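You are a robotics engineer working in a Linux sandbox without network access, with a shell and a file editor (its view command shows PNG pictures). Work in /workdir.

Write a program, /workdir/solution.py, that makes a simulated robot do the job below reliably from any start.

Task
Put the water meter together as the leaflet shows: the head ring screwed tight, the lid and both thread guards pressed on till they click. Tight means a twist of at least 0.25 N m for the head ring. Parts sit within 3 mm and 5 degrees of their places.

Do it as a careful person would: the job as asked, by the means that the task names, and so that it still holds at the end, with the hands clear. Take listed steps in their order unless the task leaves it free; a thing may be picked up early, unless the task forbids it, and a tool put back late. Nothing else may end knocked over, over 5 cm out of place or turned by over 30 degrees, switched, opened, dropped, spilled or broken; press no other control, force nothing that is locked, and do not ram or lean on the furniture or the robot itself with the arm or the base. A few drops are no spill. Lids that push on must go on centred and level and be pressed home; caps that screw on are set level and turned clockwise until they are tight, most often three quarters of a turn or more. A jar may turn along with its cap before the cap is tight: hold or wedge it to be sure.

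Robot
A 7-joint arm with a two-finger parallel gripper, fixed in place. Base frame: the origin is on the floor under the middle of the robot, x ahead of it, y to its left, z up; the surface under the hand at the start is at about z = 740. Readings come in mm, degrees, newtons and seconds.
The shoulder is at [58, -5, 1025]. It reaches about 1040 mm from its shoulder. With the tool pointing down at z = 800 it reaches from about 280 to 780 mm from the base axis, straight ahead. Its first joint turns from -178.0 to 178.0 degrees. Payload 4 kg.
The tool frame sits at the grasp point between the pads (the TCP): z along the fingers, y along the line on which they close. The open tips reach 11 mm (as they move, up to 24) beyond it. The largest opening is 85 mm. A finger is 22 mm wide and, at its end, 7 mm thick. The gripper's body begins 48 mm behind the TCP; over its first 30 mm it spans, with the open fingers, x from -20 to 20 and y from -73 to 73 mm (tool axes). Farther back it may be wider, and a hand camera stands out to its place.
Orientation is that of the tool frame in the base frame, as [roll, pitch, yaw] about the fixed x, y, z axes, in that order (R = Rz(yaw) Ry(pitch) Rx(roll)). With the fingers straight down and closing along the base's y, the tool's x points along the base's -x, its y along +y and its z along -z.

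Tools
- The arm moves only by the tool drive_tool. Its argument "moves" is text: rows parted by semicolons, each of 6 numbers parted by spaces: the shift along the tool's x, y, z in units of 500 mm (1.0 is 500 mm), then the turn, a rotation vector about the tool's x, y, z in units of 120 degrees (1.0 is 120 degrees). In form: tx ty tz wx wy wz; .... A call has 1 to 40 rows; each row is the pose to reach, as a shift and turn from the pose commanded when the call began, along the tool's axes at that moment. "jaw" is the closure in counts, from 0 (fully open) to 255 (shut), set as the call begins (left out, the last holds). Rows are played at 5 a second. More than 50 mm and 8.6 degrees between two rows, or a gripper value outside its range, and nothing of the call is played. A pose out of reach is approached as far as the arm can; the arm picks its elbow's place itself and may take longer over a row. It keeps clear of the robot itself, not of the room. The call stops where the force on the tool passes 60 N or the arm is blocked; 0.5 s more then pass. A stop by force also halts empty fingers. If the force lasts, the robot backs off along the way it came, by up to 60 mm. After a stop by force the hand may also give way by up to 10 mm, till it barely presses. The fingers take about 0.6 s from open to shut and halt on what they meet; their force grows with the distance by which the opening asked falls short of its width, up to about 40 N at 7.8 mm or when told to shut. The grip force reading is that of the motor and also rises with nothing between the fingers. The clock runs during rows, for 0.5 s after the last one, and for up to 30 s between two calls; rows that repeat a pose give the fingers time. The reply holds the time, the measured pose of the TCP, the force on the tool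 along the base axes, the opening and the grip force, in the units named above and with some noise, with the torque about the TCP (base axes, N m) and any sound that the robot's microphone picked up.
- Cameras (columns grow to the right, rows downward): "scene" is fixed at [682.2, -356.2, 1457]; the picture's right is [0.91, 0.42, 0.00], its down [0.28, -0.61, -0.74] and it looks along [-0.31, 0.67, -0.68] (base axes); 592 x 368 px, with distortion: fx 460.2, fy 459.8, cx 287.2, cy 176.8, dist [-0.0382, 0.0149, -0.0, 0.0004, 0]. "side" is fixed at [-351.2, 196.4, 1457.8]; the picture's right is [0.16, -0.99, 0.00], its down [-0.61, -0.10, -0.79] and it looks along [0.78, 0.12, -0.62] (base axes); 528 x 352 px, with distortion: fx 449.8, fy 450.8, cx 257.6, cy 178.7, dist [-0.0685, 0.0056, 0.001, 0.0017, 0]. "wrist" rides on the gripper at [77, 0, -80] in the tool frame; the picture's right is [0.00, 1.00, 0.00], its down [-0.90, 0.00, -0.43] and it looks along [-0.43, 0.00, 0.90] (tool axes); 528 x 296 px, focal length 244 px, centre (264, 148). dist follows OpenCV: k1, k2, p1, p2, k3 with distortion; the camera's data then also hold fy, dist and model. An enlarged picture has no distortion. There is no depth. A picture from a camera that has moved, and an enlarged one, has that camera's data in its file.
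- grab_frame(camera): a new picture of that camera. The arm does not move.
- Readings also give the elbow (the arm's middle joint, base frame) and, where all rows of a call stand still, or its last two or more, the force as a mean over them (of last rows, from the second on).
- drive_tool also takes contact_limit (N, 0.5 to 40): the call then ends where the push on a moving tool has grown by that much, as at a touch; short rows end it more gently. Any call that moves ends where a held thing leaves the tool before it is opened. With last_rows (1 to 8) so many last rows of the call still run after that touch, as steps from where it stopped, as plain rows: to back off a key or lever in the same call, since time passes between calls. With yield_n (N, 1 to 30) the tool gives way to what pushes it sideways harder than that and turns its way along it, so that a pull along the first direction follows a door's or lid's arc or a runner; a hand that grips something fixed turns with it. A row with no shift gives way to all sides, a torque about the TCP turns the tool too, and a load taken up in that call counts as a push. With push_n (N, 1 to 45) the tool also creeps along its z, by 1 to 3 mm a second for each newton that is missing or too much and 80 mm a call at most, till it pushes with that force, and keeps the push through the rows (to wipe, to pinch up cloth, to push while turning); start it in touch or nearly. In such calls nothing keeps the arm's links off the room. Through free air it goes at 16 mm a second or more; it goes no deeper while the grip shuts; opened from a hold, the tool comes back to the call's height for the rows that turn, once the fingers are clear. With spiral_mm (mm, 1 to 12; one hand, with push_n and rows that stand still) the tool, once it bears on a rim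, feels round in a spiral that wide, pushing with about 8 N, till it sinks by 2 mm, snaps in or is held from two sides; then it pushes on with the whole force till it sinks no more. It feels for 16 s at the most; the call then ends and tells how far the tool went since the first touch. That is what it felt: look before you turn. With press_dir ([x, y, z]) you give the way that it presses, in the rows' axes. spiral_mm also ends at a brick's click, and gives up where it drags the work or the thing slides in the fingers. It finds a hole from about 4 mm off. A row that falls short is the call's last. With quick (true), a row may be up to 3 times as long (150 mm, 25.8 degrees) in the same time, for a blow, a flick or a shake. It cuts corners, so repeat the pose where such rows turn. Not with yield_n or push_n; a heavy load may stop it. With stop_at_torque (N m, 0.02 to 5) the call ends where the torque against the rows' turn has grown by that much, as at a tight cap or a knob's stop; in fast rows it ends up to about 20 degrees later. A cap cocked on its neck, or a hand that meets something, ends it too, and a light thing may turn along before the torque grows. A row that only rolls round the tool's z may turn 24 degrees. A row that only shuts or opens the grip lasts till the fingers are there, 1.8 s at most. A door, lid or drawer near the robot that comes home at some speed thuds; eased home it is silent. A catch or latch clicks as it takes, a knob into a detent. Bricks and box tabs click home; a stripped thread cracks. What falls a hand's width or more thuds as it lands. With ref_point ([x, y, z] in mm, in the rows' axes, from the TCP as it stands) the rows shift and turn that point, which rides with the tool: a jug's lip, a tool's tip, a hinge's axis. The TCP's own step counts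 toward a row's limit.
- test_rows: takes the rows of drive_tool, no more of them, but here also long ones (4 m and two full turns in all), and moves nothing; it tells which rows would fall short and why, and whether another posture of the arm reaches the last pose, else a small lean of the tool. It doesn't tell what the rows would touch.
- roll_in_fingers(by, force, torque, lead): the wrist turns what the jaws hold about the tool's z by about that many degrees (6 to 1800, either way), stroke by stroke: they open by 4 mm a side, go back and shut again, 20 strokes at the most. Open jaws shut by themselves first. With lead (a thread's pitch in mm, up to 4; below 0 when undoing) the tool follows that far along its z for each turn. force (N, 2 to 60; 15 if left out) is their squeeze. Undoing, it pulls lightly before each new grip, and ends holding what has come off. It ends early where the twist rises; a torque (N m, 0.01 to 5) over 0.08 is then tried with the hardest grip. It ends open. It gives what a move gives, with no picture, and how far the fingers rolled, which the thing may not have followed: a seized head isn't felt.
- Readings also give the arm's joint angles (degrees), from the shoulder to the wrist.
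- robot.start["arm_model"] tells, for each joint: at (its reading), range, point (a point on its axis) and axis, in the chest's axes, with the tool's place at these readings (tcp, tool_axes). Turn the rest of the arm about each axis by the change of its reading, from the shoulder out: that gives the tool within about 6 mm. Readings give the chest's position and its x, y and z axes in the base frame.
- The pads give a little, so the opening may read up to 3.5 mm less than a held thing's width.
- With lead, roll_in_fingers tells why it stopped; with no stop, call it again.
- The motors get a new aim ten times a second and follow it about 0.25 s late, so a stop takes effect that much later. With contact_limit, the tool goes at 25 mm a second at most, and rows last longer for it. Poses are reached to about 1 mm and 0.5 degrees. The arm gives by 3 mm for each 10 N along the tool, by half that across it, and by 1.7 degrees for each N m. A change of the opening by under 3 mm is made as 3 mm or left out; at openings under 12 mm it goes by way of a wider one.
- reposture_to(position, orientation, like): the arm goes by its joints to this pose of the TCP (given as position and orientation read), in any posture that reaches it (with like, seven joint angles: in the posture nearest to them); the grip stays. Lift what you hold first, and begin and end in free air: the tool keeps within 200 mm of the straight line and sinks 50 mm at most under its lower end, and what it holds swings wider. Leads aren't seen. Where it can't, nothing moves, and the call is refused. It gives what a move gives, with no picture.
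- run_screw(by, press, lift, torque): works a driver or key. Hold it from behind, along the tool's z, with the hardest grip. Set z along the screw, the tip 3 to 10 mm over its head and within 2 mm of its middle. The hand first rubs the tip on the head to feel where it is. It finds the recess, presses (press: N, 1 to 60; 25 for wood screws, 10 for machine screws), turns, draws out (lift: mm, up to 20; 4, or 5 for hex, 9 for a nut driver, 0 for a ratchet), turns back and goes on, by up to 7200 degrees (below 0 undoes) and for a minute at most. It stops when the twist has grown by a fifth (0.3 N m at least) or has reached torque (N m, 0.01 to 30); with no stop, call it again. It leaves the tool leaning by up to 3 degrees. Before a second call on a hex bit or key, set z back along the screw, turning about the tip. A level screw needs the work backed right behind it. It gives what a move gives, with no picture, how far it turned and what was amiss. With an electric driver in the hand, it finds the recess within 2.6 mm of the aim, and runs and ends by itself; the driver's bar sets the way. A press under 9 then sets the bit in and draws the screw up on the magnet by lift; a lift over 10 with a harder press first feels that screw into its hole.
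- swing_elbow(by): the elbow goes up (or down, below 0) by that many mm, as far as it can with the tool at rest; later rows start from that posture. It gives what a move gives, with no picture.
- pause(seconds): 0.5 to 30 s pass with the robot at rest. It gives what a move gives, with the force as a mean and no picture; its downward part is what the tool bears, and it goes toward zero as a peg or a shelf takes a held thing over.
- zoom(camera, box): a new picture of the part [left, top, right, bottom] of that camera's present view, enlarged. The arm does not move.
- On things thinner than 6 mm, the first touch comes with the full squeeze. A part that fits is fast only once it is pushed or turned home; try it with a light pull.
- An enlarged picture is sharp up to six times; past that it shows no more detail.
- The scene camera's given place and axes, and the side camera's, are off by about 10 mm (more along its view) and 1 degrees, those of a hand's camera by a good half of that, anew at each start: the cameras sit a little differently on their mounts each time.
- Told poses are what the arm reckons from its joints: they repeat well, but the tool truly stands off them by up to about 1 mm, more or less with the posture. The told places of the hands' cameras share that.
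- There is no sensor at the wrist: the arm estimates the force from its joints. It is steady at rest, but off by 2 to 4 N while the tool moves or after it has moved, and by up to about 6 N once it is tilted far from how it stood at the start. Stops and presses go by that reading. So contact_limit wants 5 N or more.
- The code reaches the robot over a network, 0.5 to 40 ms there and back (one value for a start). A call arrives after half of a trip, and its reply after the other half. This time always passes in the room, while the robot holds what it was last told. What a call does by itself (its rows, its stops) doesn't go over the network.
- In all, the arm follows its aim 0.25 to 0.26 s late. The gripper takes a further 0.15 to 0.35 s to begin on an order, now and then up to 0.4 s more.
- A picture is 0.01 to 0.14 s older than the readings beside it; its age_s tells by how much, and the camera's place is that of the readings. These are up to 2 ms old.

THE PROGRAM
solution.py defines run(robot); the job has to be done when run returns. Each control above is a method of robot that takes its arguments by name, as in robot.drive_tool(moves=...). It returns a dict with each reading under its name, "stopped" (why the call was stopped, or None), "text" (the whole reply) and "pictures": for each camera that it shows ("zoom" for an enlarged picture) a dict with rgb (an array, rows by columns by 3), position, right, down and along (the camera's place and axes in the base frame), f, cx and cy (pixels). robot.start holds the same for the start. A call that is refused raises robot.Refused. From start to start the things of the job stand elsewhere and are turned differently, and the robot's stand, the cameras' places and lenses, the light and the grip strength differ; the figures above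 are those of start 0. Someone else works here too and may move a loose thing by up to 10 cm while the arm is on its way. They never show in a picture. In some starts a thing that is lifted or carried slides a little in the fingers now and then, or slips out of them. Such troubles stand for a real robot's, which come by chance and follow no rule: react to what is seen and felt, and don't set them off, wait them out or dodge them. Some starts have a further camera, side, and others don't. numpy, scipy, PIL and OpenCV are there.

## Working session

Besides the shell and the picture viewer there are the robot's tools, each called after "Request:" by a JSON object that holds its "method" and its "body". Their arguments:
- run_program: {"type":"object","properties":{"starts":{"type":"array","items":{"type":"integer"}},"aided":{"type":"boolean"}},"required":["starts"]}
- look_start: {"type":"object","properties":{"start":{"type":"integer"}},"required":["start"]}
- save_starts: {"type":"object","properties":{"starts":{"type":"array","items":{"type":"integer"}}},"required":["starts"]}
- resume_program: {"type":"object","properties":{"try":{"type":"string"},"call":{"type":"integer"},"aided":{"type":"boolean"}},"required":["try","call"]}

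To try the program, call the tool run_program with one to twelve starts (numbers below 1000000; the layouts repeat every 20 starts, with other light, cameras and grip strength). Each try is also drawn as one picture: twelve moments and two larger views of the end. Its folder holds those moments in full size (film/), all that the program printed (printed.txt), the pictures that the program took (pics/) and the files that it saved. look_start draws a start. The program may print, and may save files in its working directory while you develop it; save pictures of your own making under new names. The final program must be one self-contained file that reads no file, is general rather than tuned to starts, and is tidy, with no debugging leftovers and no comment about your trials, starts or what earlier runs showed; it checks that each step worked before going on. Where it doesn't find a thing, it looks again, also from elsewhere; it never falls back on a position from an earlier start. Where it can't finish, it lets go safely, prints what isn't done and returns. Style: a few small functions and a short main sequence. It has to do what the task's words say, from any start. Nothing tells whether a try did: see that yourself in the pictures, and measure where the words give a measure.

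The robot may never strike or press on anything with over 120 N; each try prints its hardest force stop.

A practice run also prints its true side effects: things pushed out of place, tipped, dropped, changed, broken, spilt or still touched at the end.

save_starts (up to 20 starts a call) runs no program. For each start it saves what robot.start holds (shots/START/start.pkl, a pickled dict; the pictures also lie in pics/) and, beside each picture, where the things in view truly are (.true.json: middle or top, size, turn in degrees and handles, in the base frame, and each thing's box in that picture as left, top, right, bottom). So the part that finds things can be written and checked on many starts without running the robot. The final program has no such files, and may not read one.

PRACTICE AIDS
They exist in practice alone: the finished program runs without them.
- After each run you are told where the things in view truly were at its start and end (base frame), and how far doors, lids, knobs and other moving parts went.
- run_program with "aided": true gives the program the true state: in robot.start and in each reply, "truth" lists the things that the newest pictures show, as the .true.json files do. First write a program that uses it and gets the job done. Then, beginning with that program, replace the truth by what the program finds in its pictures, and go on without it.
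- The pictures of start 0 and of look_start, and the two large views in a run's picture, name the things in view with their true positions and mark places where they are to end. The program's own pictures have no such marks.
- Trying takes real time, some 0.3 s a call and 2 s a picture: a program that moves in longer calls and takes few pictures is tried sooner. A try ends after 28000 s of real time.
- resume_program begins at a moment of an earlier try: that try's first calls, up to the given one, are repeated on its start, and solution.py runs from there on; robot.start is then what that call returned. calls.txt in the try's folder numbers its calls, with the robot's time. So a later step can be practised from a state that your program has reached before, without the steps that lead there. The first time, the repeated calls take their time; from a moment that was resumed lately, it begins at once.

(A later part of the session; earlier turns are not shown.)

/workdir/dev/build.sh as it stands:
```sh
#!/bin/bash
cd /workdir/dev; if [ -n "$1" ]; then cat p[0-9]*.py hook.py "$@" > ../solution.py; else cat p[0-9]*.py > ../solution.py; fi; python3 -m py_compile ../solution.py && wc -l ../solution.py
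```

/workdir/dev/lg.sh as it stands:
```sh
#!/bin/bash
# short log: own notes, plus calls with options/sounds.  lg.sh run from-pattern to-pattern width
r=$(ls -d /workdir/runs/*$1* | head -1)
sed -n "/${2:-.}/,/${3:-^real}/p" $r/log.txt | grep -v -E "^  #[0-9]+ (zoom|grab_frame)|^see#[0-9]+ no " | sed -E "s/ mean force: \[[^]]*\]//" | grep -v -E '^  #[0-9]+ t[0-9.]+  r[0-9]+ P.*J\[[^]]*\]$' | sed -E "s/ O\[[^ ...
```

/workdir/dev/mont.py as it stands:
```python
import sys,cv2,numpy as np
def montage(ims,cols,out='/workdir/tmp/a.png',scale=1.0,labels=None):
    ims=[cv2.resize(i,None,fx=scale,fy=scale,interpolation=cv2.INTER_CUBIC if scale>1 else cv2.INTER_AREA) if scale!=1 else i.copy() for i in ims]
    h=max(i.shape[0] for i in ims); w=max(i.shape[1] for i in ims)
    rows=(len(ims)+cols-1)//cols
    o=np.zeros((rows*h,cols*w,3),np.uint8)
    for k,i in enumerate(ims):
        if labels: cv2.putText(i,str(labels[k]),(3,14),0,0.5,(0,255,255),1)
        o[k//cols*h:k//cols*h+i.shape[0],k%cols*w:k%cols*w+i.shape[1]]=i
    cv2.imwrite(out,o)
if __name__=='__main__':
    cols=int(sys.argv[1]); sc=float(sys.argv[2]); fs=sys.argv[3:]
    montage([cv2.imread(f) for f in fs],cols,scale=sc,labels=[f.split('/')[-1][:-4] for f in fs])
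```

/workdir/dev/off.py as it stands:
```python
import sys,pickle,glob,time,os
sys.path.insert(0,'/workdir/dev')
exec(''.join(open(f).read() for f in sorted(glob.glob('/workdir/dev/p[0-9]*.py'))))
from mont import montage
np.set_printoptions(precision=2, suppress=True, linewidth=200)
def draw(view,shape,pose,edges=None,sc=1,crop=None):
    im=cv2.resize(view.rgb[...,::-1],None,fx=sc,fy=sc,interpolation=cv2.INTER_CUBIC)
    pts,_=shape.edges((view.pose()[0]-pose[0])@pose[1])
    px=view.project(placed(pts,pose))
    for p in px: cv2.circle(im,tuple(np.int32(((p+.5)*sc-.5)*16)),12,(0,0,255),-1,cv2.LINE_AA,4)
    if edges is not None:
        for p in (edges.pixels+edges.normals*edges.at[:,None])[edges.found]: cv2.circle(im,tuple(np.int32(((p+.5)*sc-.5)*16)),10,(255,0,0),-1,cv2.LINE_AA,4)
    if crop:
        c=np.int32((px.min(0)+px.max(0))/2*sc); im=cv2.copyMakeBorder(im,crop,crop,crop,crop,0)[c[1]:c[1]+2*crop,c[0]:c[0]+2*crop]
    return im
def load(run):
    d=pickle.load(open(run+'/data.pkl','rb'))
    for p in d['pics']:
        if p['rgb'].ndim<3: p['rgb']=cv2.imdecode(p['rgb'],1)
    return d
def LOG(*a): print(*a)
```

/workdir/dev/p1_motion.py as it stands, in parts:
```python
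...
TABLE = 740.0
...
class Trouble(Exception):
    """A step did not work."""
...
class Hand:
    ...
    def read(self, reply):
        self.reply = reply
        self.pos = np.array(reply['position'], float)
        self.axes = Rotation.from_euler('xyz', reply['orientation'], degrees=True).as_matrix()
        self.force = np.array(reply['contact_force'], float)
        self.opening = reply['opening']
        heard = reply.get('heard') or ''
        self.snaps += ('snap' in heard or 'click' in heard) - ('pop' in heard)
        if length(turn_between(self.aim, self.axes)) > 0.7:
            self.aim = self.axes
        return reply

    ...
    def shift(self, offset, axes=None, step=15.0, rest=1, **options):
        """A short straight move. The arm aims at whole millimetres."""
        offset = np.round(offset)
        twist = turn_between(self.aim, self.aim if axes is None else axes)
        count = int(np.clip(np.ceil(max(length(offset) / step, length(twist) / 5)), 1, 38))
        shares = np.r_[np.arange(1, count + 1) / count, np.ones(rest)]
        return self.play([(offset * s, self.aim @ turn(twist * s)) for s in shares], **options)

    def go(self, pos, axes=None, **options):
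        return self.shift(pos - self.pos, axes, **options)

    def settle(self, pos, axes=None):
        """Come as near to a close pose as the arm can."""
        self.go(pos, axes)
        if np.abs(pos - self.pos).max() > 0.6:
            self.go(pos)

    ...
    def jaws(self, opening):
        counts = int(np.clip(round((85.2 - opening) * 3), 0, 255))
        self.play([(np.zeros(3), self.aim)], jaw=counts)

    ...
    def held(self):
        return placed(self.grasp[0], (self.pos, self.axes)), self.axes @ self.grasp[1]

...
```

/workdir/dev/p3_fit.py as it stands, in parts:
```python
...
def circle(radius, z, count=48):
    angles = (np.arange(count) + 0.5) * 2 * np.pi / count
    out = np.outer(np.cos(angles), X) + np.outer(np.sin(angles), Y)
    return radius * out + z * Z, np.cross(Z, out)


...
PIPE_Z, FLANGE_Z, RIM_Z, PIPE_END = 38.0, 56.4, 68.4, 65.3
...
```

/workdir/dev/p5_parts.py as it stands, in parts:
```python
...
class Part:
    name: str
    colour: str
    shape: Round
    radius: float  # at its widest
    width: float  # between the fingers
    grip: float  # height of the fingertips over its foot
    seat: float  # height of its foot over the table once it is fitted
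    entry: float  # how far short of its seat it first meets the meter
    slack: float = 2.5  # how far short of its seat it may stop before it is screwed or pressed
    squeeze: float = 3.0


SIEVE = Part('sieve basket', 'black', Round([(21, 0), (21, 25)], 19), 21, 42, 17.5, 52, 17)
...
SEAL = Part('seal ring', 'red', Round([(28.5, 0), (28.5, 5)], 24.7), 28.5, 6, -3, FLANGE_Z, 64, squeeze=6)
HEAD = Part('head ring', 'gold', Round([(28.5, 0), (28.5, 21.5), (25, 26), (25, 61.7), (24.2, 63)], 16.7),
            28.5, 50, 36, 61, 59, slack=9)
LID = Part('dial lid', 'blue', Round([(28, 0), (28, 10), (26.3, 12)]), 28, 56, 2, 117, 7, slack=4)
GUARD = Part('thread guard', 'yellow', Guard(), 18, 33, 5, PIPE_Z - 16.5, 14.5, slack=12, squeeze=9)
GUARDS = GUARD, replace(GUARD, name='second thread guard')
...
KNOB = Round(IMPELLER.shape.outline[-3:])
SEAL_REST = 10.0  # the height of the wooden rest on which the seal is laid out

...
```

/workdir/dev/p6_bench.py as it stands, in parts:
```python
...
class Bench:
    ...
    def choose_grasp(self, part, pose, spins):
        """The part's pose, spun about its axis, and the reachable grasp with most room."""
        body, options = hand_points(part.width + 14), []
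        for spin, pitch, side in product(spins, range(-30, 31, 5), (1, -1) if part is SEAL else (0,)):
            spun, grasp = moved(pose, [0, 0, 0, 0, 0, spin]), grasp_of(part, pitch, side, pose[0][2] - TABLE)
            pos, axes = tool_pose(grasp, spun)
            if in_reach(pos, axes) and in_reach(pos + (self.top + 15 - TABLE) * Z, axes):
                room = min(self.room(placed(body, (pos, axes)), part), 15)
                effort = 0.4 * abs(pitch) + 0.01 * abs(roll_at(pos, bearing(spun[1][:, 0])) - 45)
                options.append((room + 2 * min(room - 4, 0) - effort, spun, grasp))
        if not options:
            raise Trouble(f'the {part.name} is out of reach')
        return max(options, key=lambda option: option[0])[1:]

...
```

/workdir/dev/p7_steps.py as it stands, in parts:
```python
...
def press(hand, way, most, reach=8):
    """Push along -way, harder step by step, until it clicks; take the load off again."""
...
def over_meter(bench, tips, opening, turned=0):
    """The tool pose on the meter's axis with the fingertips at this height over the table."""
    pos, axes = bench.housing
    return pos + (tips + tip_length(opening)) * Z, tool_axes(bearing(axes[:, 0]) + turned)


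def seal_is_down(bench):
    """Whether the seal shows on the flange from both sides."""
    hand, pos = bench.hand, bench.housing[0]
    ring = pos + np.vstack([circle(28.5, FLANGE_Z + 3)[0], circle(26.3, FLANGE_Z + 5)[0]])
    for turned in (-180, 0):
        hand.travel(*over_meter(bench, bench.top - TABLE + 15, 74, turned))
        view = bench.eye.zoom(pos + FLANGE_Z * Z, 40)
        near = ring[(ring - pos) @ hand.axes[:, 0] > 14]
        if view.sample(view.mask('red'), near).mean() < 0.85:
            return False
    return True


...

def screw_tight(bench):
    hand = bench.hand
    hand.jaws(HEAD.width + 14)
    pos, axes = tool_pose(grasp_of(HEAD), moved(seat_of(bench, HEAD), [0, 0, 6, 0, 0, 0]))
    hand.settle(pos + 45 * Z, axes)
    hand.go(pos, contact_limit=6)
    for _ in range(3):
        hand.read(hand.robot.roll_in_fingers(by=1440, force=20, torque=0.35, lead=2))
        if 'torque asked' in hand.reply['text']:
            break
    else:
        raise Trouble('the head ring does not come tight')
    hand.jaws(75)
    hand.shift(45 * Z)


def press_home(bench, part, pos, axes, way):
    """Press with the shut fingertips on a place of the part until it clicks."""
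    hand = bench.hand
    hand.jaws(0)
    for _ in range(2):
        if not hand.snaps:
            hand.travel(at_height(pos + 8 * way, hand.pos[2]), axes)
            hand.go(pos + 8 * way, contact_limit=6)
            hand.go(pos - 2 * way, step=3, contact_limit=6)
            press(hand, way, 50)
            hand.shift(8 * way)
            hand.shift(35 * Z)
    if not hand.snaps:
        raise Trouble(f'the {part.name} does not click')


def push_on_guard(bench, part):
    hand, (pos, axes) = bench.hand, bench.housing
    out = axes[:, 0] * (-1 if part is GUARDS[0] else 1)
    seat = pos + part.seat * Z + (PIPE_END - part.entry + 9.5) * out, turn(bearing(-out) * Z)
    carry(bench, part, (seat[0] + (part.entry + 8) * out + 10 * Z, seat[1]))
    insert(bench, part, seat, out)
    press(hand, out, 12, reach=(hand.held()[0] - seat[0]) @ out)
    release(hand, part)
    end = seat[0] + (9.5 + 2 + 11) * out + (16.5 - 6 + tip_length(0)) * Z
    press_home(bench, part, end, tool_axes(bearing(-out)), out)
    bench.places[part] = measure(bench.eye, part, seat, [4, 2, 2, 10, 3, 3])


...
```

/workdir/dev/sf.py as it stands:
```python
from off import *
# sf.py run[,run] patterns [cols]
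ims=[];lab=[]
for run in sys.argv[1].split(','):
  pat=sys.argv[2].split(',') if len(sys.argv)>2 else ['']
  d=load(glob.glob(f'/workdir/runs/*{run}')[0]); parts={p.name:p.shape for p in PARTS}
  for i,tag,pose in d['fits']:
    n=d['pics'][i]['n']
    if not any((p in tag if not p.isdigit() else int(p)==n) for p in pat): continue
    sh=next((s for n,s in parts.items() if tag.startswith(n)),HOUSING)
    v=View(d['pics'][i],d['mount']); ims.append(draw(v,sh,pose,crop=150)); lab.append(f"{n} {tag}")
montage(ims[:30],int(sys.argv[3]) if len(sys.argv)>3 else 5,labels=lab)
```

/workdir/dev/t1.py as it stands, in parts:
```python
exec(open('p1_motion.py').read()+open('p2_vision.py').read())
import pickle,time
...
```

```bash
cd /workdir/dev; python3 - <<'E'
from off import *
d=load('/workdir/runs/024_start0')
for p in d['pics']:
    if p['n']>80: print(p['n'],[(t['name'][:6],t['yaw']) for t in p['truth'] if t['name'] in('head ring','dial lid','seal ring')],end='; ')
E
```

```text
81 [('seal r', -119.0), ('head r', 83.0), ('dial l', 64.0)]; 86 [('seal r', -119.0), ('head r', 83.0), ('dial l', 64.0)]; 88 [('seal r', -119.0), ('head r', 83.0), ('dial l', 64.0)]; 90 [('seal r', -119.0), ('head r', 83.0), ('dial l', 64.0)]; 95 [('seal r', -119.0), ('head r', 83.0), ('dial l', 149.0)]; 97 [('seal r', -119.0), ('head r', 83.0), ('dial l', 149.0)]; 120 [('seal r', -119.0), ('head r', 83.0), ('dial l', 149.0)]; 124 [('seal r', -119.0), ('head r', 83.0), ('dial l', 149.0)]; 125 [('seal r', -119.0), ('head r', 83.0), ('dial l', 149.0)]; 130 [('seal r', -119.0), ('head r', 83.0), ('dial l', 149.0)]; 131 [('seal r', -119.0), ('head r', 83.0), ('dial l', 149.0)]; 137 [('seal r', -119.0), ('head r', 83.0), ('dial l', 149.0)]; 139 [('seal r', -119.0), ('head r', 83.0), ('dial l', 149.0)];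 141 [('seal r', -119.0), ('head r', 83.0), ('dial l', 149.0)]; 147 [('seal r', -119.0), ('head r', 83.0), ('dial l', 149.0)]; 149 [('seal r', -119.0), ('head r', 83.0), ('dial l', 149.0)]; 203 [('seal r', -119.0), ('head r', 98.0), ('dial l', 161.0)]; 208 [('seal r', -119.0), ('head r', 98.0), ('dial l', 161.0)]; 209 [('seal r', -119.0), ('head r', 98.0), ('dial l', 161.0)]; 214 [('seal r', -119.0), ('head r', 98.0), ('dial l', 161.0)]; 215 [('seal r', -119.0), ('head r', 98.0), ('dial l', 161.0)]; 220 [('seal r', -119.0), ('head r', 98.0), ('dial l', 161.0)]; 222 [('seal r', -119.0), ('head r', 98.0), ('dial l', 161.0)]; 224 [('seal r', -119.0), ('head r', 98.0), ('dial l', 161.0)]; 230 [('seal r', -119.0), ('head r', 98.0), ('dial l', 161.0)]; 233 [('seal r', -119.0), ('head r', 98.0), ('dial l', 161.0)]; 298 [('seal r', -119.0), ('head r', 102.0), ('dial l', 177.0)]; 
```

```bash
cd /workdir/dev; python3 - <<'E'
s=open('p7_steps.py').read()
s=s.replace("circle(28.5, FLANGE_Z + 3)[0], circle(26.3, FLANGE_Z + 5)[0]])","circle(r, FLANGE_Z + 5)[0] for r in (26, 28)])")
a=s.index('def screw_tight'); b=s.index('def press_home')
s=s[:a]+'''def screw_tight(bench):
    """Turn the head ring until a fresh stroke meets the torque almost at once."""
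    hand = bench.hand
    hand.jaws(HEAD.width + 16)
    hand.settle(*over_meter(bench, bench.top - TABLE + 15, HEAD.width))
    hand.go(*over_meter(bench, HEAD.seat + HEAD.grip + 6, HEAD.width), contact_limit=6)
    for _ in range(5):
        reply = hand.read(hand.robot.roll_in_fingers(by=1440, force=20, torque=TIGHT, lead=2))
        tight = 'torque' in (reply['stopped'] or '') and reply['fingers rolled'] < 200
        if tight:
            break
    hand.jaws(75)
    hand.shift(45 * Z)
    if not tight:
        raise Trouble('the head ring does not come tight')


'''+s[b:]
s=s.replace("""    press(hand, out, 12, reach=(hand.held()[0] - seat[0]) @ out)
""","""    press(hand, out, 18, reach=(hand.held()[0] - seat[0]) @ out - 1.5)
    if (hand.held()[0] - seat[0]) @ out > 4:
        hand.shift(20 * out, step=3)
        raise Trouble(f'the {part.name} does not go on')
""")
open('p7_steps.py','w').write(s)
s=open('p1_motion.py').read()
s=s.replace("heard = reply.get('heard') or ''","heard = reply.get('text', '').partition('heard:')[2].split('\\n')[0]")
open('p1_motion.py','w').write(s)
s=open('p5_parts.py').read()
s=s.replace("SEAL_REST = 10.0","TIGHT = 0.38  # N m, with a margin over the 0.25 that the head ring needs\nSEAL_REST = 10.0")
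s=s.replace("    squeeze: float = 3.0\n","    squeeze: float = 3.0\n    pitch: int = 0  # of the hand that holds it; below 0 the hand leans back\n")
s=s.replace("slack=12, squeeze=9)","slack=12, squeeze=9, pitch=-15)")
open('p5_parts.py','w').write(s)
s=open('p6_bench.py').read()
s=s.replace("""        for spin, pitch, side in product(spins, range(-30, 31, 5), (1, -1) if part is SEAL else (0,)):""","""        pitches = range(-30, -4 if part.pitch else 31, 5)
        for spin, pitch, side in product(spins, pitches, (1, -1) if part is SEAL else (0,)):""")
s=s.replace("0.4 * abs(pitch)","0.4 * abs(pitch - part.pitch)")
open('p6_bench.py','w').write(s)
E
./build.sh x_log.py
```

```text
1179 ../solution.py
```

Request:
{"method": "run_program", "body": {"starts": [0,1,2], "aided": true}}

```text
start 0: the program ran to its end; ended at 550 s after 351 calls; force stops 0; side effects: none; picture: runs/026_start0/film.png
truly, at the start (base frame, mm): sieve basket middle [250.0, 366.0, 752.0], turned 73.0 degrees; measuring cup middle [326.0, 639.0, 755.0], turned -177.0 degrees; impeller middle [380.0, 243.0, 763.0], turned 166.0 degrees; bearing plate middle [356.0, 390.0, 747.0], turned 27.0 degrees; dial register middle [145.0, 442.0, 752.0], turned 141.0 degrees; seal ring middle [491.0, 159.0, 752.0], turned -45.0 degrees; head ring middle [405.0, 106.0, 771.0], turned 14.0 degrees; dial lid middle [544.0, 77.0, 746.0], turned 64.0 degrees; thread guard middle [294.0, 429.0, 756.0], turned -127.0 degrees; thread guard middle [357.0, 191.0, 756.0], turned -102.0 degrees; leaflet middle [653.0, 472.0, 873.0], turned -27.0 degrees
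truly, at the end (base frame, mm): sieve basket middle [452.0, 326.0, 804.0], turned 117.0 degrees; measuring cup middle [452.0, 326.0, 810.0], turned -152.0 degrees; impeller middle [452.0, 326.0, 821.0], turned -147.0 degrees; bearing plate middle [452.0, 326.0, 828.0], turned 42.0 degrees; dial register middle [453.0, 325.0, 847.0], turned 156.0 degrees; seal ring middle [453.0, 325.0, 798.0], turned 50.0 degrees; head ring middle [452.0, 325.0, 832.0], turned 86.0 degrees; dial lid middle [452.0, 325.0, 863.0], turned 149.0 degrees; thread guard middle [410.0, 368.0, 777.0], turned 48.0 degrees; thread guard middle [357.0, 191.0, 756.0], turned -102.0 degrees; seal tin middle [56.0, 608.0, 748.0], turned -45.0 degrees; brown mailer right inner wall middle [-20.0, 677.0, 741.0], turned to 0.0 degrees (shut 90.0, open 0.0); brown mailer right wall top middle [-45.0, 702.0, 741.0], turned to 0.0 degrees (shut 90.0, open 0.0)
truly, parts that move: brown mailer right inner wall turns from 90 (shut) to 0 (open) degrees: 0 at the start, 0 to 0 on the way, 0 at the end; brown mailer right wall top turns from 90 (shut) to 0 (open) degrees: 0 at the start, 0 to 0 on the way, 0 at the end; brown mailer right outer wall turns from 90 (shut) to 0 (open) degrees: -0 at the start, -0 to -0 on the way, -0 at the end; brown mailer right back ear turns from 90 (shut) to 0 (open) degrees: 0 at the start, 0 to 0 on the way, 0 at the end; brown mailer right front ear turns from 90 (shut) to 0 (open) degrees: -0 at the start, -0 to -0 on the way, -0 at the end
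Stopped, because the thread guard is not where it was expected. Not fitted: thread guard, second thread guard

start 1: the program ran to its end; ended at 569 s after 355 calls; force stops 0; side effects: none; picture: runs/026_start1/film.png
truly, at the start (base frame, mm): sieve basket middle [542.0, 186.0, 752.0], turned 145.0 degrees; measuring cup middle [653.0, 506.0, 755.0], turned -168.0 degrees; impeller middle [396.0, 413.0, 763.0], turned 51.0 degrees; bearing plate middle [535.0, 642.0, 747.0], turned 161.0 degrees; dial register middle [297.0, 565.0, 752.0], turned 131.0 degrees; seal ring middle [633.0, 230.0, 752.0], turned -45.0 degrees; head ring middle [720.0, 313.0, 771.0], turned -16.0 degrees; dial lid middle [813.0, 207.0, 746.0], turned -152.0 degrees; thread guard middle [423.0, 483.0, 756.0], turned -72.0 degrees; thread guard middle [512.0, 277.0, 756.0], turned -132.0 degrees
truly, at the end (base frame, mm): sieve basket middle [594.0, 396.0, 804.0], turned -150.0 degrees; measuring cup middle [594.0, 397.0, 810.0], turned -102.0 degrees; impeller middle [594.0, 396.0, 821.0], turned 58.0 degrees; bearing plate middle [594.0, 397.0, 828.0], turned -144.0 degrees; dial register middle [593.0, 396.0, 847.0], turned 156.0 degrees; seal ring middle [594.0, 397.0, 798.0], turned 43.0 degrees; head ring middle [594.0, 396.0, 832.0], turned 58.0 degrees; dial lid middle [594.0, 396.0, 863.0], turned -48.0 degrees; thread guard middle [551.0, 439.0, 777.0], turned -135.0 degrees; thread guard middle [512.0, 277.0, 756.0], turned -132.0 degrees; seal tin middle [198.0, 679.0, 748.0], turned -45.0 degrees; brown mailer right inner wall middle [122.0, 748.0, 741.0], turned to 0.0 degrees (shut 90.0, open 0.0); brown mailer right wall top middle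 [97.0, 773.0, 741.0], turned to 0.0 degrees (shut 90.0, open 0.0)
truly, parts that move: brown mailer right inner wall turns from 90 (shut) to 0 (open) degrees: 0 at the start, 0 to 0 on the way, 0 at the end; brown mailer right wall top turns from 90 (shut) to 0 (open) degrees: 0 at the start, 0 to 0 on the way, 0 at the end; brown mailer right front ear turns from 90 (shut) to 0 (open) degrees: -0 at the start, -0 to -0 on the way, -0 at the end; brown mailer right outer wall turns from 90 (shut) to 0 (open) degrees: -0 at the start, -0 to -0 on the way, -0 at the end
Stopped, because the thread guard is not where it was expected. Not fitted: thread guard, second thread guard

start 2: the program ran to its end; ended at 562 s after 345 calls; force stops 0; side effects: none; picture: runs/026_start2/film.png
truly, at the start (base frame, mm): sieve basket middle [511.0, 333.0, 752.0], turned -75.0 degrees; measuring cup middle [341.0, 244.0, 755.0], turned -157.0 degrees; impeller middle [525.0, 214.0, 763.0], turned 178.0 degrees; bearing plate middle [442.0, 333.0, 747.0], turned -64.0 degrees; dial register middle [563.0, -101.0, 752.0], turned -58.0 degrees; seal ring middle [410.0, -85.0, 752.0], turned -90.0 degrees; head ring middle [633.0, -16.0, 771.0], turned 159.0 degrees; dial lid middle [289.0, -49.0, 746.0], turned 127.0 degrees; thread guard middle [441.0, -11.0, 756.0], turned -125.0 degrees; thread guard middle [381.0, 83.0, 756.0], turned -147.0 degrees
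truly, at the end (base frame, mm): sieve basket middle [500.0, 60.0, 804.0], turned -34.0 degrees; measuring cup middle [500.0, 60.0, 810.0], turned -142.0 degrees; impeller middle [500.0, 60.0, 821.0], turned -141.0 degrees; bearing plate middle [500.0, 60.0, 828.0], turned -65.0 degrees; dial register middle [501.0, 60.0, 847.0], turned 1.0 degrees; seal ring middle [500.0, 60.0, 798.0], turned 0.0 degrees; head ring middle [500.0, 60.0, 832.0], turned -151.0 degrees; dial lid middle [500.0, 60.0, 863.0], turned -152.0 degrees; thread guard middle [441.0, -11.0, 756.0], turned -125.0 degrees; thread guard middle [500.0, 120.0, 777.0], turned -178.0 degrees; seal tin middle [420.0, 540.0, 748.0], turned -90.0 degrees; brown mailer right inner wall middle [415.0, 643.0, 741.0], turned to 0.0 degrees (shut 90.0, open 0.0); brown mailer right wall top middle [415.0, 678.0, 741.0], turned to 0.0 degrees (shut 90.0, open 0.0)
truly, parts that move: brown mailer right inner wall turns from 90 (shut) to 0 (open) degrees: 0 at the start, 0 to 0 on the way, 0 at the end; brown mailer right wall top turns from 90 (shut) to 0 (open) degrees: 0 at the start, 0 to 0 on the way, 0 at the end; brown mailer right back ear turns from 90 (shut) to 0 (open) degrees: 0 at the start, 0 to 0 on the way, 0 at the end; brown mailer right outer wall turns from 90 (shut) to 0 (open) degrees: -0 at the start, -0 to -0 on the way, -0 at the end; brown mailer right front ear turns from 90 (shut) to 0 (open) degrees: -0 at the start, -0 to -0 on the way, -0 at the end
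Stopped, because the thread guard is not where it was expected. Not fitted: thread guard, second thread guard
```

```bash
cd /workdir/dev; ./lg.sh 026_start0 'fit_part thread' | grep -v -E "pick \[|measure_loose|'jaw'" | cut -c1-200 | head -30; for k in 0 1 2; do echo; grep -E 'TROUBLE|seal_is|heard|^real|-> (spot|insert|mouth)' ../runs/026_start$k/log.txt | sed -E 's/.*(heard.*)/\1/' | cut -c1-110 | tr '\n' ';'; done; python3 sf.py 026_start0,026_start1,026_start2 'push_on' 3
```

```text
== fit_part thread guard # 269
see#273 ok thread guard find_mouth [294.6 427.9 739.7] d [ 0.2 -0.6 -0.2] rot [-0. -0. -1.2] tilt 0.0 sup 0.7 T[294, 429, 756], 90) T[357, 191, 756], 90)
-> mouth_contrast 0.12
see#279 ok thread guard find_mouth [294.5 427.6 739.3] d [ 0.2 -0.2 -0.3] rot [ 0. -0. 0.9] tilt 0.0 sup 0.9 T[294, 429, 756], 90) T[357, 191, 756], 90)
-> mouth_contrast 0.04
-> choose_grasp (-63, 'pitch', -15)
 #286 {'cl': 6} r4 P[291.8, 433.2, 806.9] F[1.2, 2, -1.2] op46.4 g0.0
 #288 {'cl': 6} r4 P[292.2, 432.8, 767.7] F[0.9, 1.7, -2.1] op46.4 g0.0
see#294 ok thread guard see_held [395.0 381.9 771.9] d [ 1.6 -0. -0.2] rot [ 0.2 -0.6 0.2] tilt 0.6 sup 0.8 T[394, 383, 788], 90) T[357, 191, 756], 90)
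see#296 ok thread guard see_held [397.0 380.0 761.3] d [ 0.1 0.1 -0.1] rot [ 0.1 1.0 -0.0] tilt 1.2 sup 0.8 T[396, 382, 778], 89) T[357, 191, 756], 90)
 #298 {'cl': 6} r8 P[396.9, 380, 788.4] F[-0.1, 1.2, -4.3] op32.8 g35.3 stopped in row 5: the force on the tool changed by as much as was asked; the commanded pose now lies on the row's line, as far a
-> insert [-10.4 0.3 -1.1]
-> press (0, array([-0.1, -0.5, -6.8]))
 #308 {'cl': 6} r4 P[387.6, 388.7, 795.5] F[2.1, 1.3, -1.5] op0.0 g31.9
 #309 {'cl': 6} r5 P[394.2, 382.8, 796.7] F[0.8, 3.2, -2.5] op0.0 g29.5
 #315 r3 P[395.1, 381.6, 797.2] F[-12.8, 15.8, -2.2] op0.0 g29.6 heard: snap
-> press (1, array([ 0.1, 3.6, -1.5]))
TROUBLE the thread guard is not where it was expected push_on_guard
see#319 NO thread guard push_on_guard [409.4 367.6 761.8] d [-0.3 0.3 0.3] rot [0.9 0.7 0.1] tilt 1.2 sup 0.4 col False T[410, 368, 777], 90) T[357, 191, 756], 90)
== recover thread guard # 319
END
real 448 cpu 15

-> spot_leaflet (array([609.13, 384.19, 740.  ]), -27, 420);TROUBLE the sieve basket is not where it was expected pick;-> insert [ 0.13  0.06 -0.11];-> insert [ 0.21  0.08 -0.11];-> insert [-0.05  0.11  0.09];-> insert [-0.09 -0.24 -1.15];-> insert [-0.39  0.05 -0.53];-> seal_is_down True;-> insert [ 0.43 -0.02  6.77];-> insert [-0.16  0.14  3.12];heard: snap;-> mouth_contrast 0.172;-> mouth_contrast 0.024;-> insert [-10.4    0.3   -1.16];heard: snap;TROUBLE the thread guard is not where it was expected push_on_guard;real 448 cpu 15;
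TROUBLE that is not the housing see_housing<find_housing<__init__<bi;TROUBLE that is not the housing see_housing<find_housing<__init__<bi;TROUBLE that is not the housing see_housing<find_housing<__init__<bi;TROUBLE that is not the housing see_housing<find_housing<__init__<bi;TROUBLE the housing is not in view see_housing<calibrate<find_housing;-> spot_leaflet (array([781.46, 478.33, 740.  ]), -53, 420);-> insert [ 0.42  0.04 -0.51];-> insert [-0.15  0.16  0.07];TROUBLE the impeller is not where it was expected pick;-> insert [-0.96 -0.01  0.05];-> insert [ 0.33  0.32 -0.69];-> insert [0.15 0.87 0.33];-> seal_is_down True;-> insert [-0.1  -0.23  6.96];-> insert [0.12 0.33 3.15];heard: snap;-> mouth_contrast 0.017;-> mouth_contrast 0.201;-> insert [-10.7    0.41  -0.78];heard: snap;TROUBLE the thread guard is not where it was expected push_on_guard;real 472 cpu 17;
TROUBLE the housing is not in view see_housing<calibrate<find_housing;-> spot_leaflet (array([708.44,  48.41, 740.  ]), -91, 420);-> insert [ 0.3  -0.06  0.07];TROUBLE the measuring cup is not where it was expected pick;-> insert [ 1.03  0.25 -0.46];-> insert [-0.96  0.67 -0.09];-> insert [-0.34 -0.17 -0.87];-> insert [ 0.51  0.06 -0.62];-> seal_is_down True;-> insert [-0.03 -0.27  8.9 ];-> insert [-0.06 -0.07  2.44];heard: snap;-> mouth_contrast 0.022;-> mouth_contrast 0.204;-> insert [-0.2   0.6  -0.51];heard: snap;TROUBLE the thread guard is not where it was expected push_on_guard;real 445 cpu 15;
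```

View /workdir/tmp/a.png

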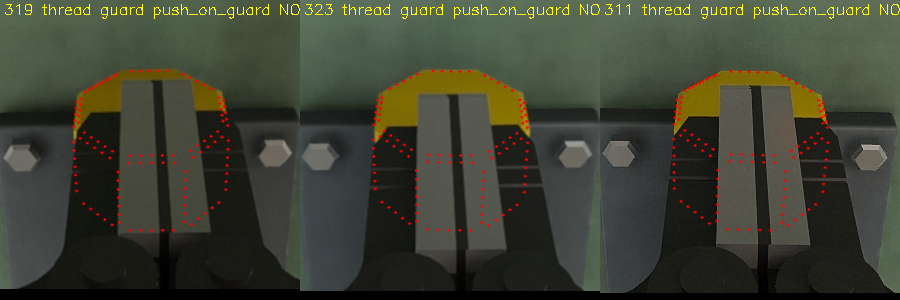

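```bash
cd /workdir; wc -l dev/p*.py; cat dev/p7_steps.py
```

```text
--- session 3
impeller has 7 vanes (model added). seal tips must go 3 below foot. seal drop can end cocked (24 deg) on rim.
  202 dev/p1_motion.py
  111 dev/p2_vision.py
  191 dev/p3_fit.py
   94 dev/p4_eye.py
  101 dev/p5_parts.py
  126 dev/p6_bench.py
  284 dev/p7_steps.py
 1109 total


# ---------------------------------------------------------------- handling a part

def grasp_spins(bench, part):
    """Look at a part that can be taken from certain sides only; give those sides as spins."""
    eye, pose = bench.eye, bench.places[part]
    if part is SEAL:
        direction = rest_direction(eye, pose)
        if direction is not None:
            return [direction - bearing(pose[1][:, 0]) + spin for spin in (0, 180)]
    return range(0, 360, 10)


def find_mouth(bench, part):
    """Look at both ends of a guard and note its pose with the open one ahead."""
    pose, ends = bench.places[part], []
    for spin in (0, 180):
        pose = moved(pose, [0, 0, 0, 0, 0, spin])
        bench.move(*vantage(pose[0] + 16 * Z, bearing(pose[1][:, 0]), 100, -15))
        pose = measure(bench.eye, part, pose, [4, 4, 2, 0, 0, 10])
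        ends.append((mouth_contrast(bench.eye, pose), pose))
    bench.places[part] = min(ends, key=lambda end: end[0])[1]


def check_grip(hand, part):
    if abs(hand.opening - part.width) > 2.4 or hand.reply['grasp_force'] < 6:
        raise Trouble(f'the {part.name} is not in the fingers')


def pick(bench, part):
    """Come down on the part, checking all the way that it is still there, and grip it."""
    hand, eye = bench.hand, bench.eye
    spins = np.arange(0, 360, part.shape.period or 10)
    if part in GUARDS:
        find_mouth(bench, part)
        spins = [0]
    if part is SEAL:
        place = bench.places[part][0]
        bench.move(*vantage(place, azimuth(place) - 90, 150, 30))
        spins = grasp_spins(bench, part)
    pose, grasp = bench.choose_grasp(part, bench.places[part], spins)
    hand.jaws(part.width + (10 if part is SEAL else 14))
    pos, axes = tool_pose(grasp, pose)
    bench.move(pos + 70 * Z, axes)
    for height in (part.shape.height - part.grip + 12, 0, None):
        seen = measure(eye, part, pose, [4, 4, 0.7, 0, 0, 6 * bool(part.shape.period)])
        pose = at_height(seen[0], seen[0][2] if part is SEAL else TABLE), seen[1]
        if height is not None:
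            pos, axes = tool_pose(grasp, pose)
            if hand.go(pos + height * Z, axes, contact_limit=6):
                raise Trouble(f'the fingers met something at the {part.name}')
    hand.hold(pose)
    hand.grasp[0][1] = grasp[0][1]
    hand.jaws(part.width - part.squeeze)
    check_grip(hand, part)


def see_held(bench, part):
    """Measure how the part sits in the fingers."""
    check_grip(bench.hand, part)
    freedom = [4, 2, 4, 8, 8, 0] if part is SEAL else [4, 1, 5, 2, 8, 4 * bool(part.shape.period)]
    bench.hand.hold(measure(bench.eye, part, bench.hand.held(), freedom))


def align(bench, part, pose):
    for _ in range(2):
        see_held(bench, part)
        bench.hand.settle(*tool_pose(bench.hand.grasp, pose))


def carry(bench, part, pose):
    bench.move(*tool_pose(bench.hand.grasp, pose), speed=25)
    check_grip(bench.hand, part)


def insert(bench, part, seat, way):
    """Feed the held part gently along -way to its seat, trying round about where it catches."""
    hand = bench.hand
    across = np.cross(way, seat[1][:, 1]), seat[1][:, 1]
    for a, b in ((0, 0), (0, 0), (1, 0), (-1, 0), (0, 1), (0, -1)):
        align(bench, part, (seat[0] + (part.entry + 3) * way + a * across[0] + b * across[1], seat[1]))
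        hand.shift(-(part.entry + 4.5) * way, step=3, contact_limit=6)
        check_grip(hand, part)
        short = (hand.held()[0] - seat[0]) @ way
        if short < part.slack:
            return
        hand.shift((part.entry + 4 - short) * way, step=5)
    raise Trouble(f'the {part.name} does not go in')


def release(hand, part, lift=45):
    hand.jaws(part.width + 12)
    hand.grasp = None
    hand.shift(lift * Z, step=10)


def press(hand, way, most, reach=8):
    """Push along -way, harder step by step, until it clicks; take the load off again."""
    start, rest, asked = hand.pos, hand.force @ way, np.zeros(3)
    while not hand.snaps and hand.force @ way - rest < most and (start - hand.pos) @ way < reach:
        step = np.round(-length(asked) * way - 2.5 * way - asked)
        asked += step
        if hand.shift(step, step=1.5):
            return
    hand.shift(hand.pos - start - asked, step=4)


def seat_of(bench, part):
    return bench.housing[0] + part.seat * Z, bench.housing[1]


def see_seated(bench, part):
    """Check in a picture that the part sits level and down in its place."""
    seat = seat_of(bench, part)
    look = vantage(seat[0] + part.shape.height * Z, bearing(seat[1][:, 0]), 75)
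    bench.hand.travel(*look)
    bench.hand.jaws(85)
    sunk = part.shape.above(part.entry) if part in (SIEVE, CUP) else KNOB if part is IMPELLER else None
    pose = measure(bench.eye, part, seat, [2, 2, 4, 4, 4, 0], sunk, coloured=True)
    if pose[0][2] - seat[0][2] > 3 or tilt(pose) > 5:
        raise Trouble(f'the {part.name} is not down in its place')
    return pose


# ---------------------------------------------------------------- the steps

def stack(bench, part):
    """Lower a part on to the meter and let it go."""
    seat = seat_of(bench, part)
    carry(bench, part, (at_height(seat[0], bench.top + 15), seat[1]))
    insert(bench, part, seat, Z)
    release(bench.hand, part)


def over_meter(bench, tips, opening, turned=0):
    """The tool pose on the meter's axis with the fingertips at this height over the table."""
    pos, axes = bench.housing
    return pos + (tips + tip_length(opening)) * Z, tool_axes(bearing(axes[:, 0]) + turned)


def seal_is_down(bench):
    """Whether the seal shows on the flange from both sides."""
    hand, pos = bench.hand, bench.housing[0]
    ring = pos + np.vstack([circle(r, FLANGE_Z + 5)[0] for r in (26, 28)])
    for turned in (-180, 0):
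        hand.travel(*over_meter(bench, bench.top - TABLE + 15, 74, turned))
        view = bench.eye.zoom(pos + FLANGE_Z * Z, 40)
        near = ring[(ring - pos) @ hand.axes[:, 0] > 14]
        if view.sample(view.mask('red'), near).mean() < 0.85:
            return False
    return True


def ease_seal_down(bench):
    """Centre the seal with a light pinch and a half turn, then nudge it down with the tips."""
    hand = bench.hand
    hand.travel(*over_meter(bench, bench.top - TABLE + 15, 74))
    hand.go(*over_meter(bench, FLANGE_Z + 2, 54), contact_limit=6)
    hand.jaws(54)
    hand.go(*over_meter(bench, FLANGE_Z + 2, 54, -170))
    hand.jaws(70)
    hand.go(*over_meter(bench, 90, 50, -170))
    hand.jaws(50)
    hand.go(*over_meter(bench, FLANGE_Z + 5, 50, -170), step=3, contact_limit=6)
    hand.jaws(74)
    hand.rise(bench.top + 25)


def slip_on_seal(bench, part):
    """No finger fits between the seal and the stack, so the seal slides down by itself."""
    hand, (pos, axes) = bench.hand, bench.housing
    carry(bench, part, (at_height(pos, bench.top + 15), axes))
    overhang = max(tip_length(part.width) - hand.grasp[0][2], 0)
    align(bench, part, (at_height(pos, bench.top + overhang + 1.5), axes))
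    release(hand, part, 20)
    hand.jaws(74)
    for tries_left in range(3, -1, -1):
        if seal_is_down(bench):
            return
        if tries_left:
            ease_seal_down(bench)
    raise Trouble('the seal ring is not down on the flange')


def screw_tight(bench):
    """Turn the head ring until a fresh stroke meets the torque almost at once."""
    hand = bench.hand
    hand.jaws(HEAD.width + 16)
    hand.settle(*over_meter(bench, bench.top - TABLE + 15, HEAD.width))
    hand.go(*over_meter(bench, HEAD.seat + HEAD.grip + 6, HEAD.width), contact_limit=6)
    for _ in range(5):
        reply = hand.read(hand.robot.roll_in_fingers(by=1440, force=20, torque=TIGHT, lead=2))
        tight = 'torque' in (reply['stopped'] or '') and reply['fingers rolled'] < 200
        if tight:
            break
    hand.jaws(75)
    hand.shift(45 * Z)
    if not tight:
        raise Trouble('the head ring does not come tight')


def press_home(bench, part, pos, axes, way):
    """Press with the shut fingertips on a place of the part until it clicks."""
    hand = bench.hand
    hand.jaws(0)
    for _ in range(2):
        if not hand.snaps:
            hand.travel(at_height(pos + 8 * way, hand.pos[2]), axes)
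            hand.go(pos + 8 * way, contact_limit=6)
            hand.go(pos - 2 * way, step=3, contact_limit=6)
            press(hand, way, 50)
            hand.shift(8 * way)
            hand.shift(35 * Z)
    if not hand.snaps:
        raise Trouble(f'the {part.name} does not click')


def push_on_guard(bench, part):
    hand, (pos, axes) = bench.hand, bench.housing
    out = axes[:, 0] * (-1 if part is GUARDS[0] else 1)
    seat = pos + part.seat * Z + (PIPE_END - part.entry + 9.5) * out, turn(bearing(-out) * Z)
    carry(bench, part, (seat[0] + (part.entry + 8) * out + 10 * Z, seat[1]))
    insert(bench, part, seat, out)
    press(hand, out, 18, reach=(hand.held()[0] - seat[0]) @ out - 1.5)
    if (hand.held()[0] - seat[0]) @ out > 4:
        hand.shift(20 * out, step=3)
        raise Trouble(f'the {part.name} does not go on')
    release(hand, part)
    end = seat[0] + (9.5 + 2 + 11) * out + (16.5 - 6 + tip_length(0)) * Z
    press_home(bench, part, end, tool_axes(bearing(-out)), out)
    bench.places[part] = measure(bench.eye, part, seat, [4, 2, 2, 10, 3, 3])


def recover(bench, part):
    """Put down what is still held, get clear, and look for the part anew."""
    hand, place = bench.hand, bench.places.pop(part, bench.housing)
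    if hand.grasp and hand.reply['grasp_force'] > 6 and hand.opening > 2:
        pos, axes = tool_pose(hand.grasp, (at_height(place[0], place[0][2] + 15), place[1]))
        bench.move(pos, axes, speed=25)
        hand.shift(-25 * Z, step=3, contact_limit=6)
    lost = at_height(hand.pos, TABLE)
    hand.jaws(min(hand.opening + 12, 85))
    hand.grasp = None
    bench.survey([part], first=[lost, (lost + at_height(place[0], TABLE)) / 2])


def fit_part(bench, part):
    """Fetch one part and fit it, starting over where something goes wrong."""
    for attempts_left in range(4, -1, -1):
        try:
            if part not in bench.places:
                raise Trouble(f'the {part.name} was not found')
            pick(bench, part)
            bench.hand.snaps = 0
            if part in GUARDS:
                return push_on_guard(bench, part)
            (slip_on_seal if part is SEAL else stack)(bench, part)
            bench.top = max(bench.top, TABLE + part.seat + part.shape.height)
            if part is HEAD:
                screw_tight(bench)
            if part is LID:
                press_home(bench, part, *over_meter(bench, bench.top - TABLE + 2, 0), Z)
            if part is not SEAL:
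                see_seated(bench, part)
            del bench.places[part]
            return
        except Trouble:
            recover(bench, part)
            if not attempts_left or part not in bench.places:
                raise


def run(robot):
    hand, todo = Hand(robot), list(PARTS)
    try:
        bench = Bench(hand)
        bench.survey(PARTS)
        while todo:
            fit_part(bench, todo[0])
            todo.pop(0)
    except (Trouble, robot.Refused) as why:
        print(f'Stopped, because {why}. Not fitted: ' + ', '.join(part.name for part in todo))
    hand.rise(TABLE + 220)
```

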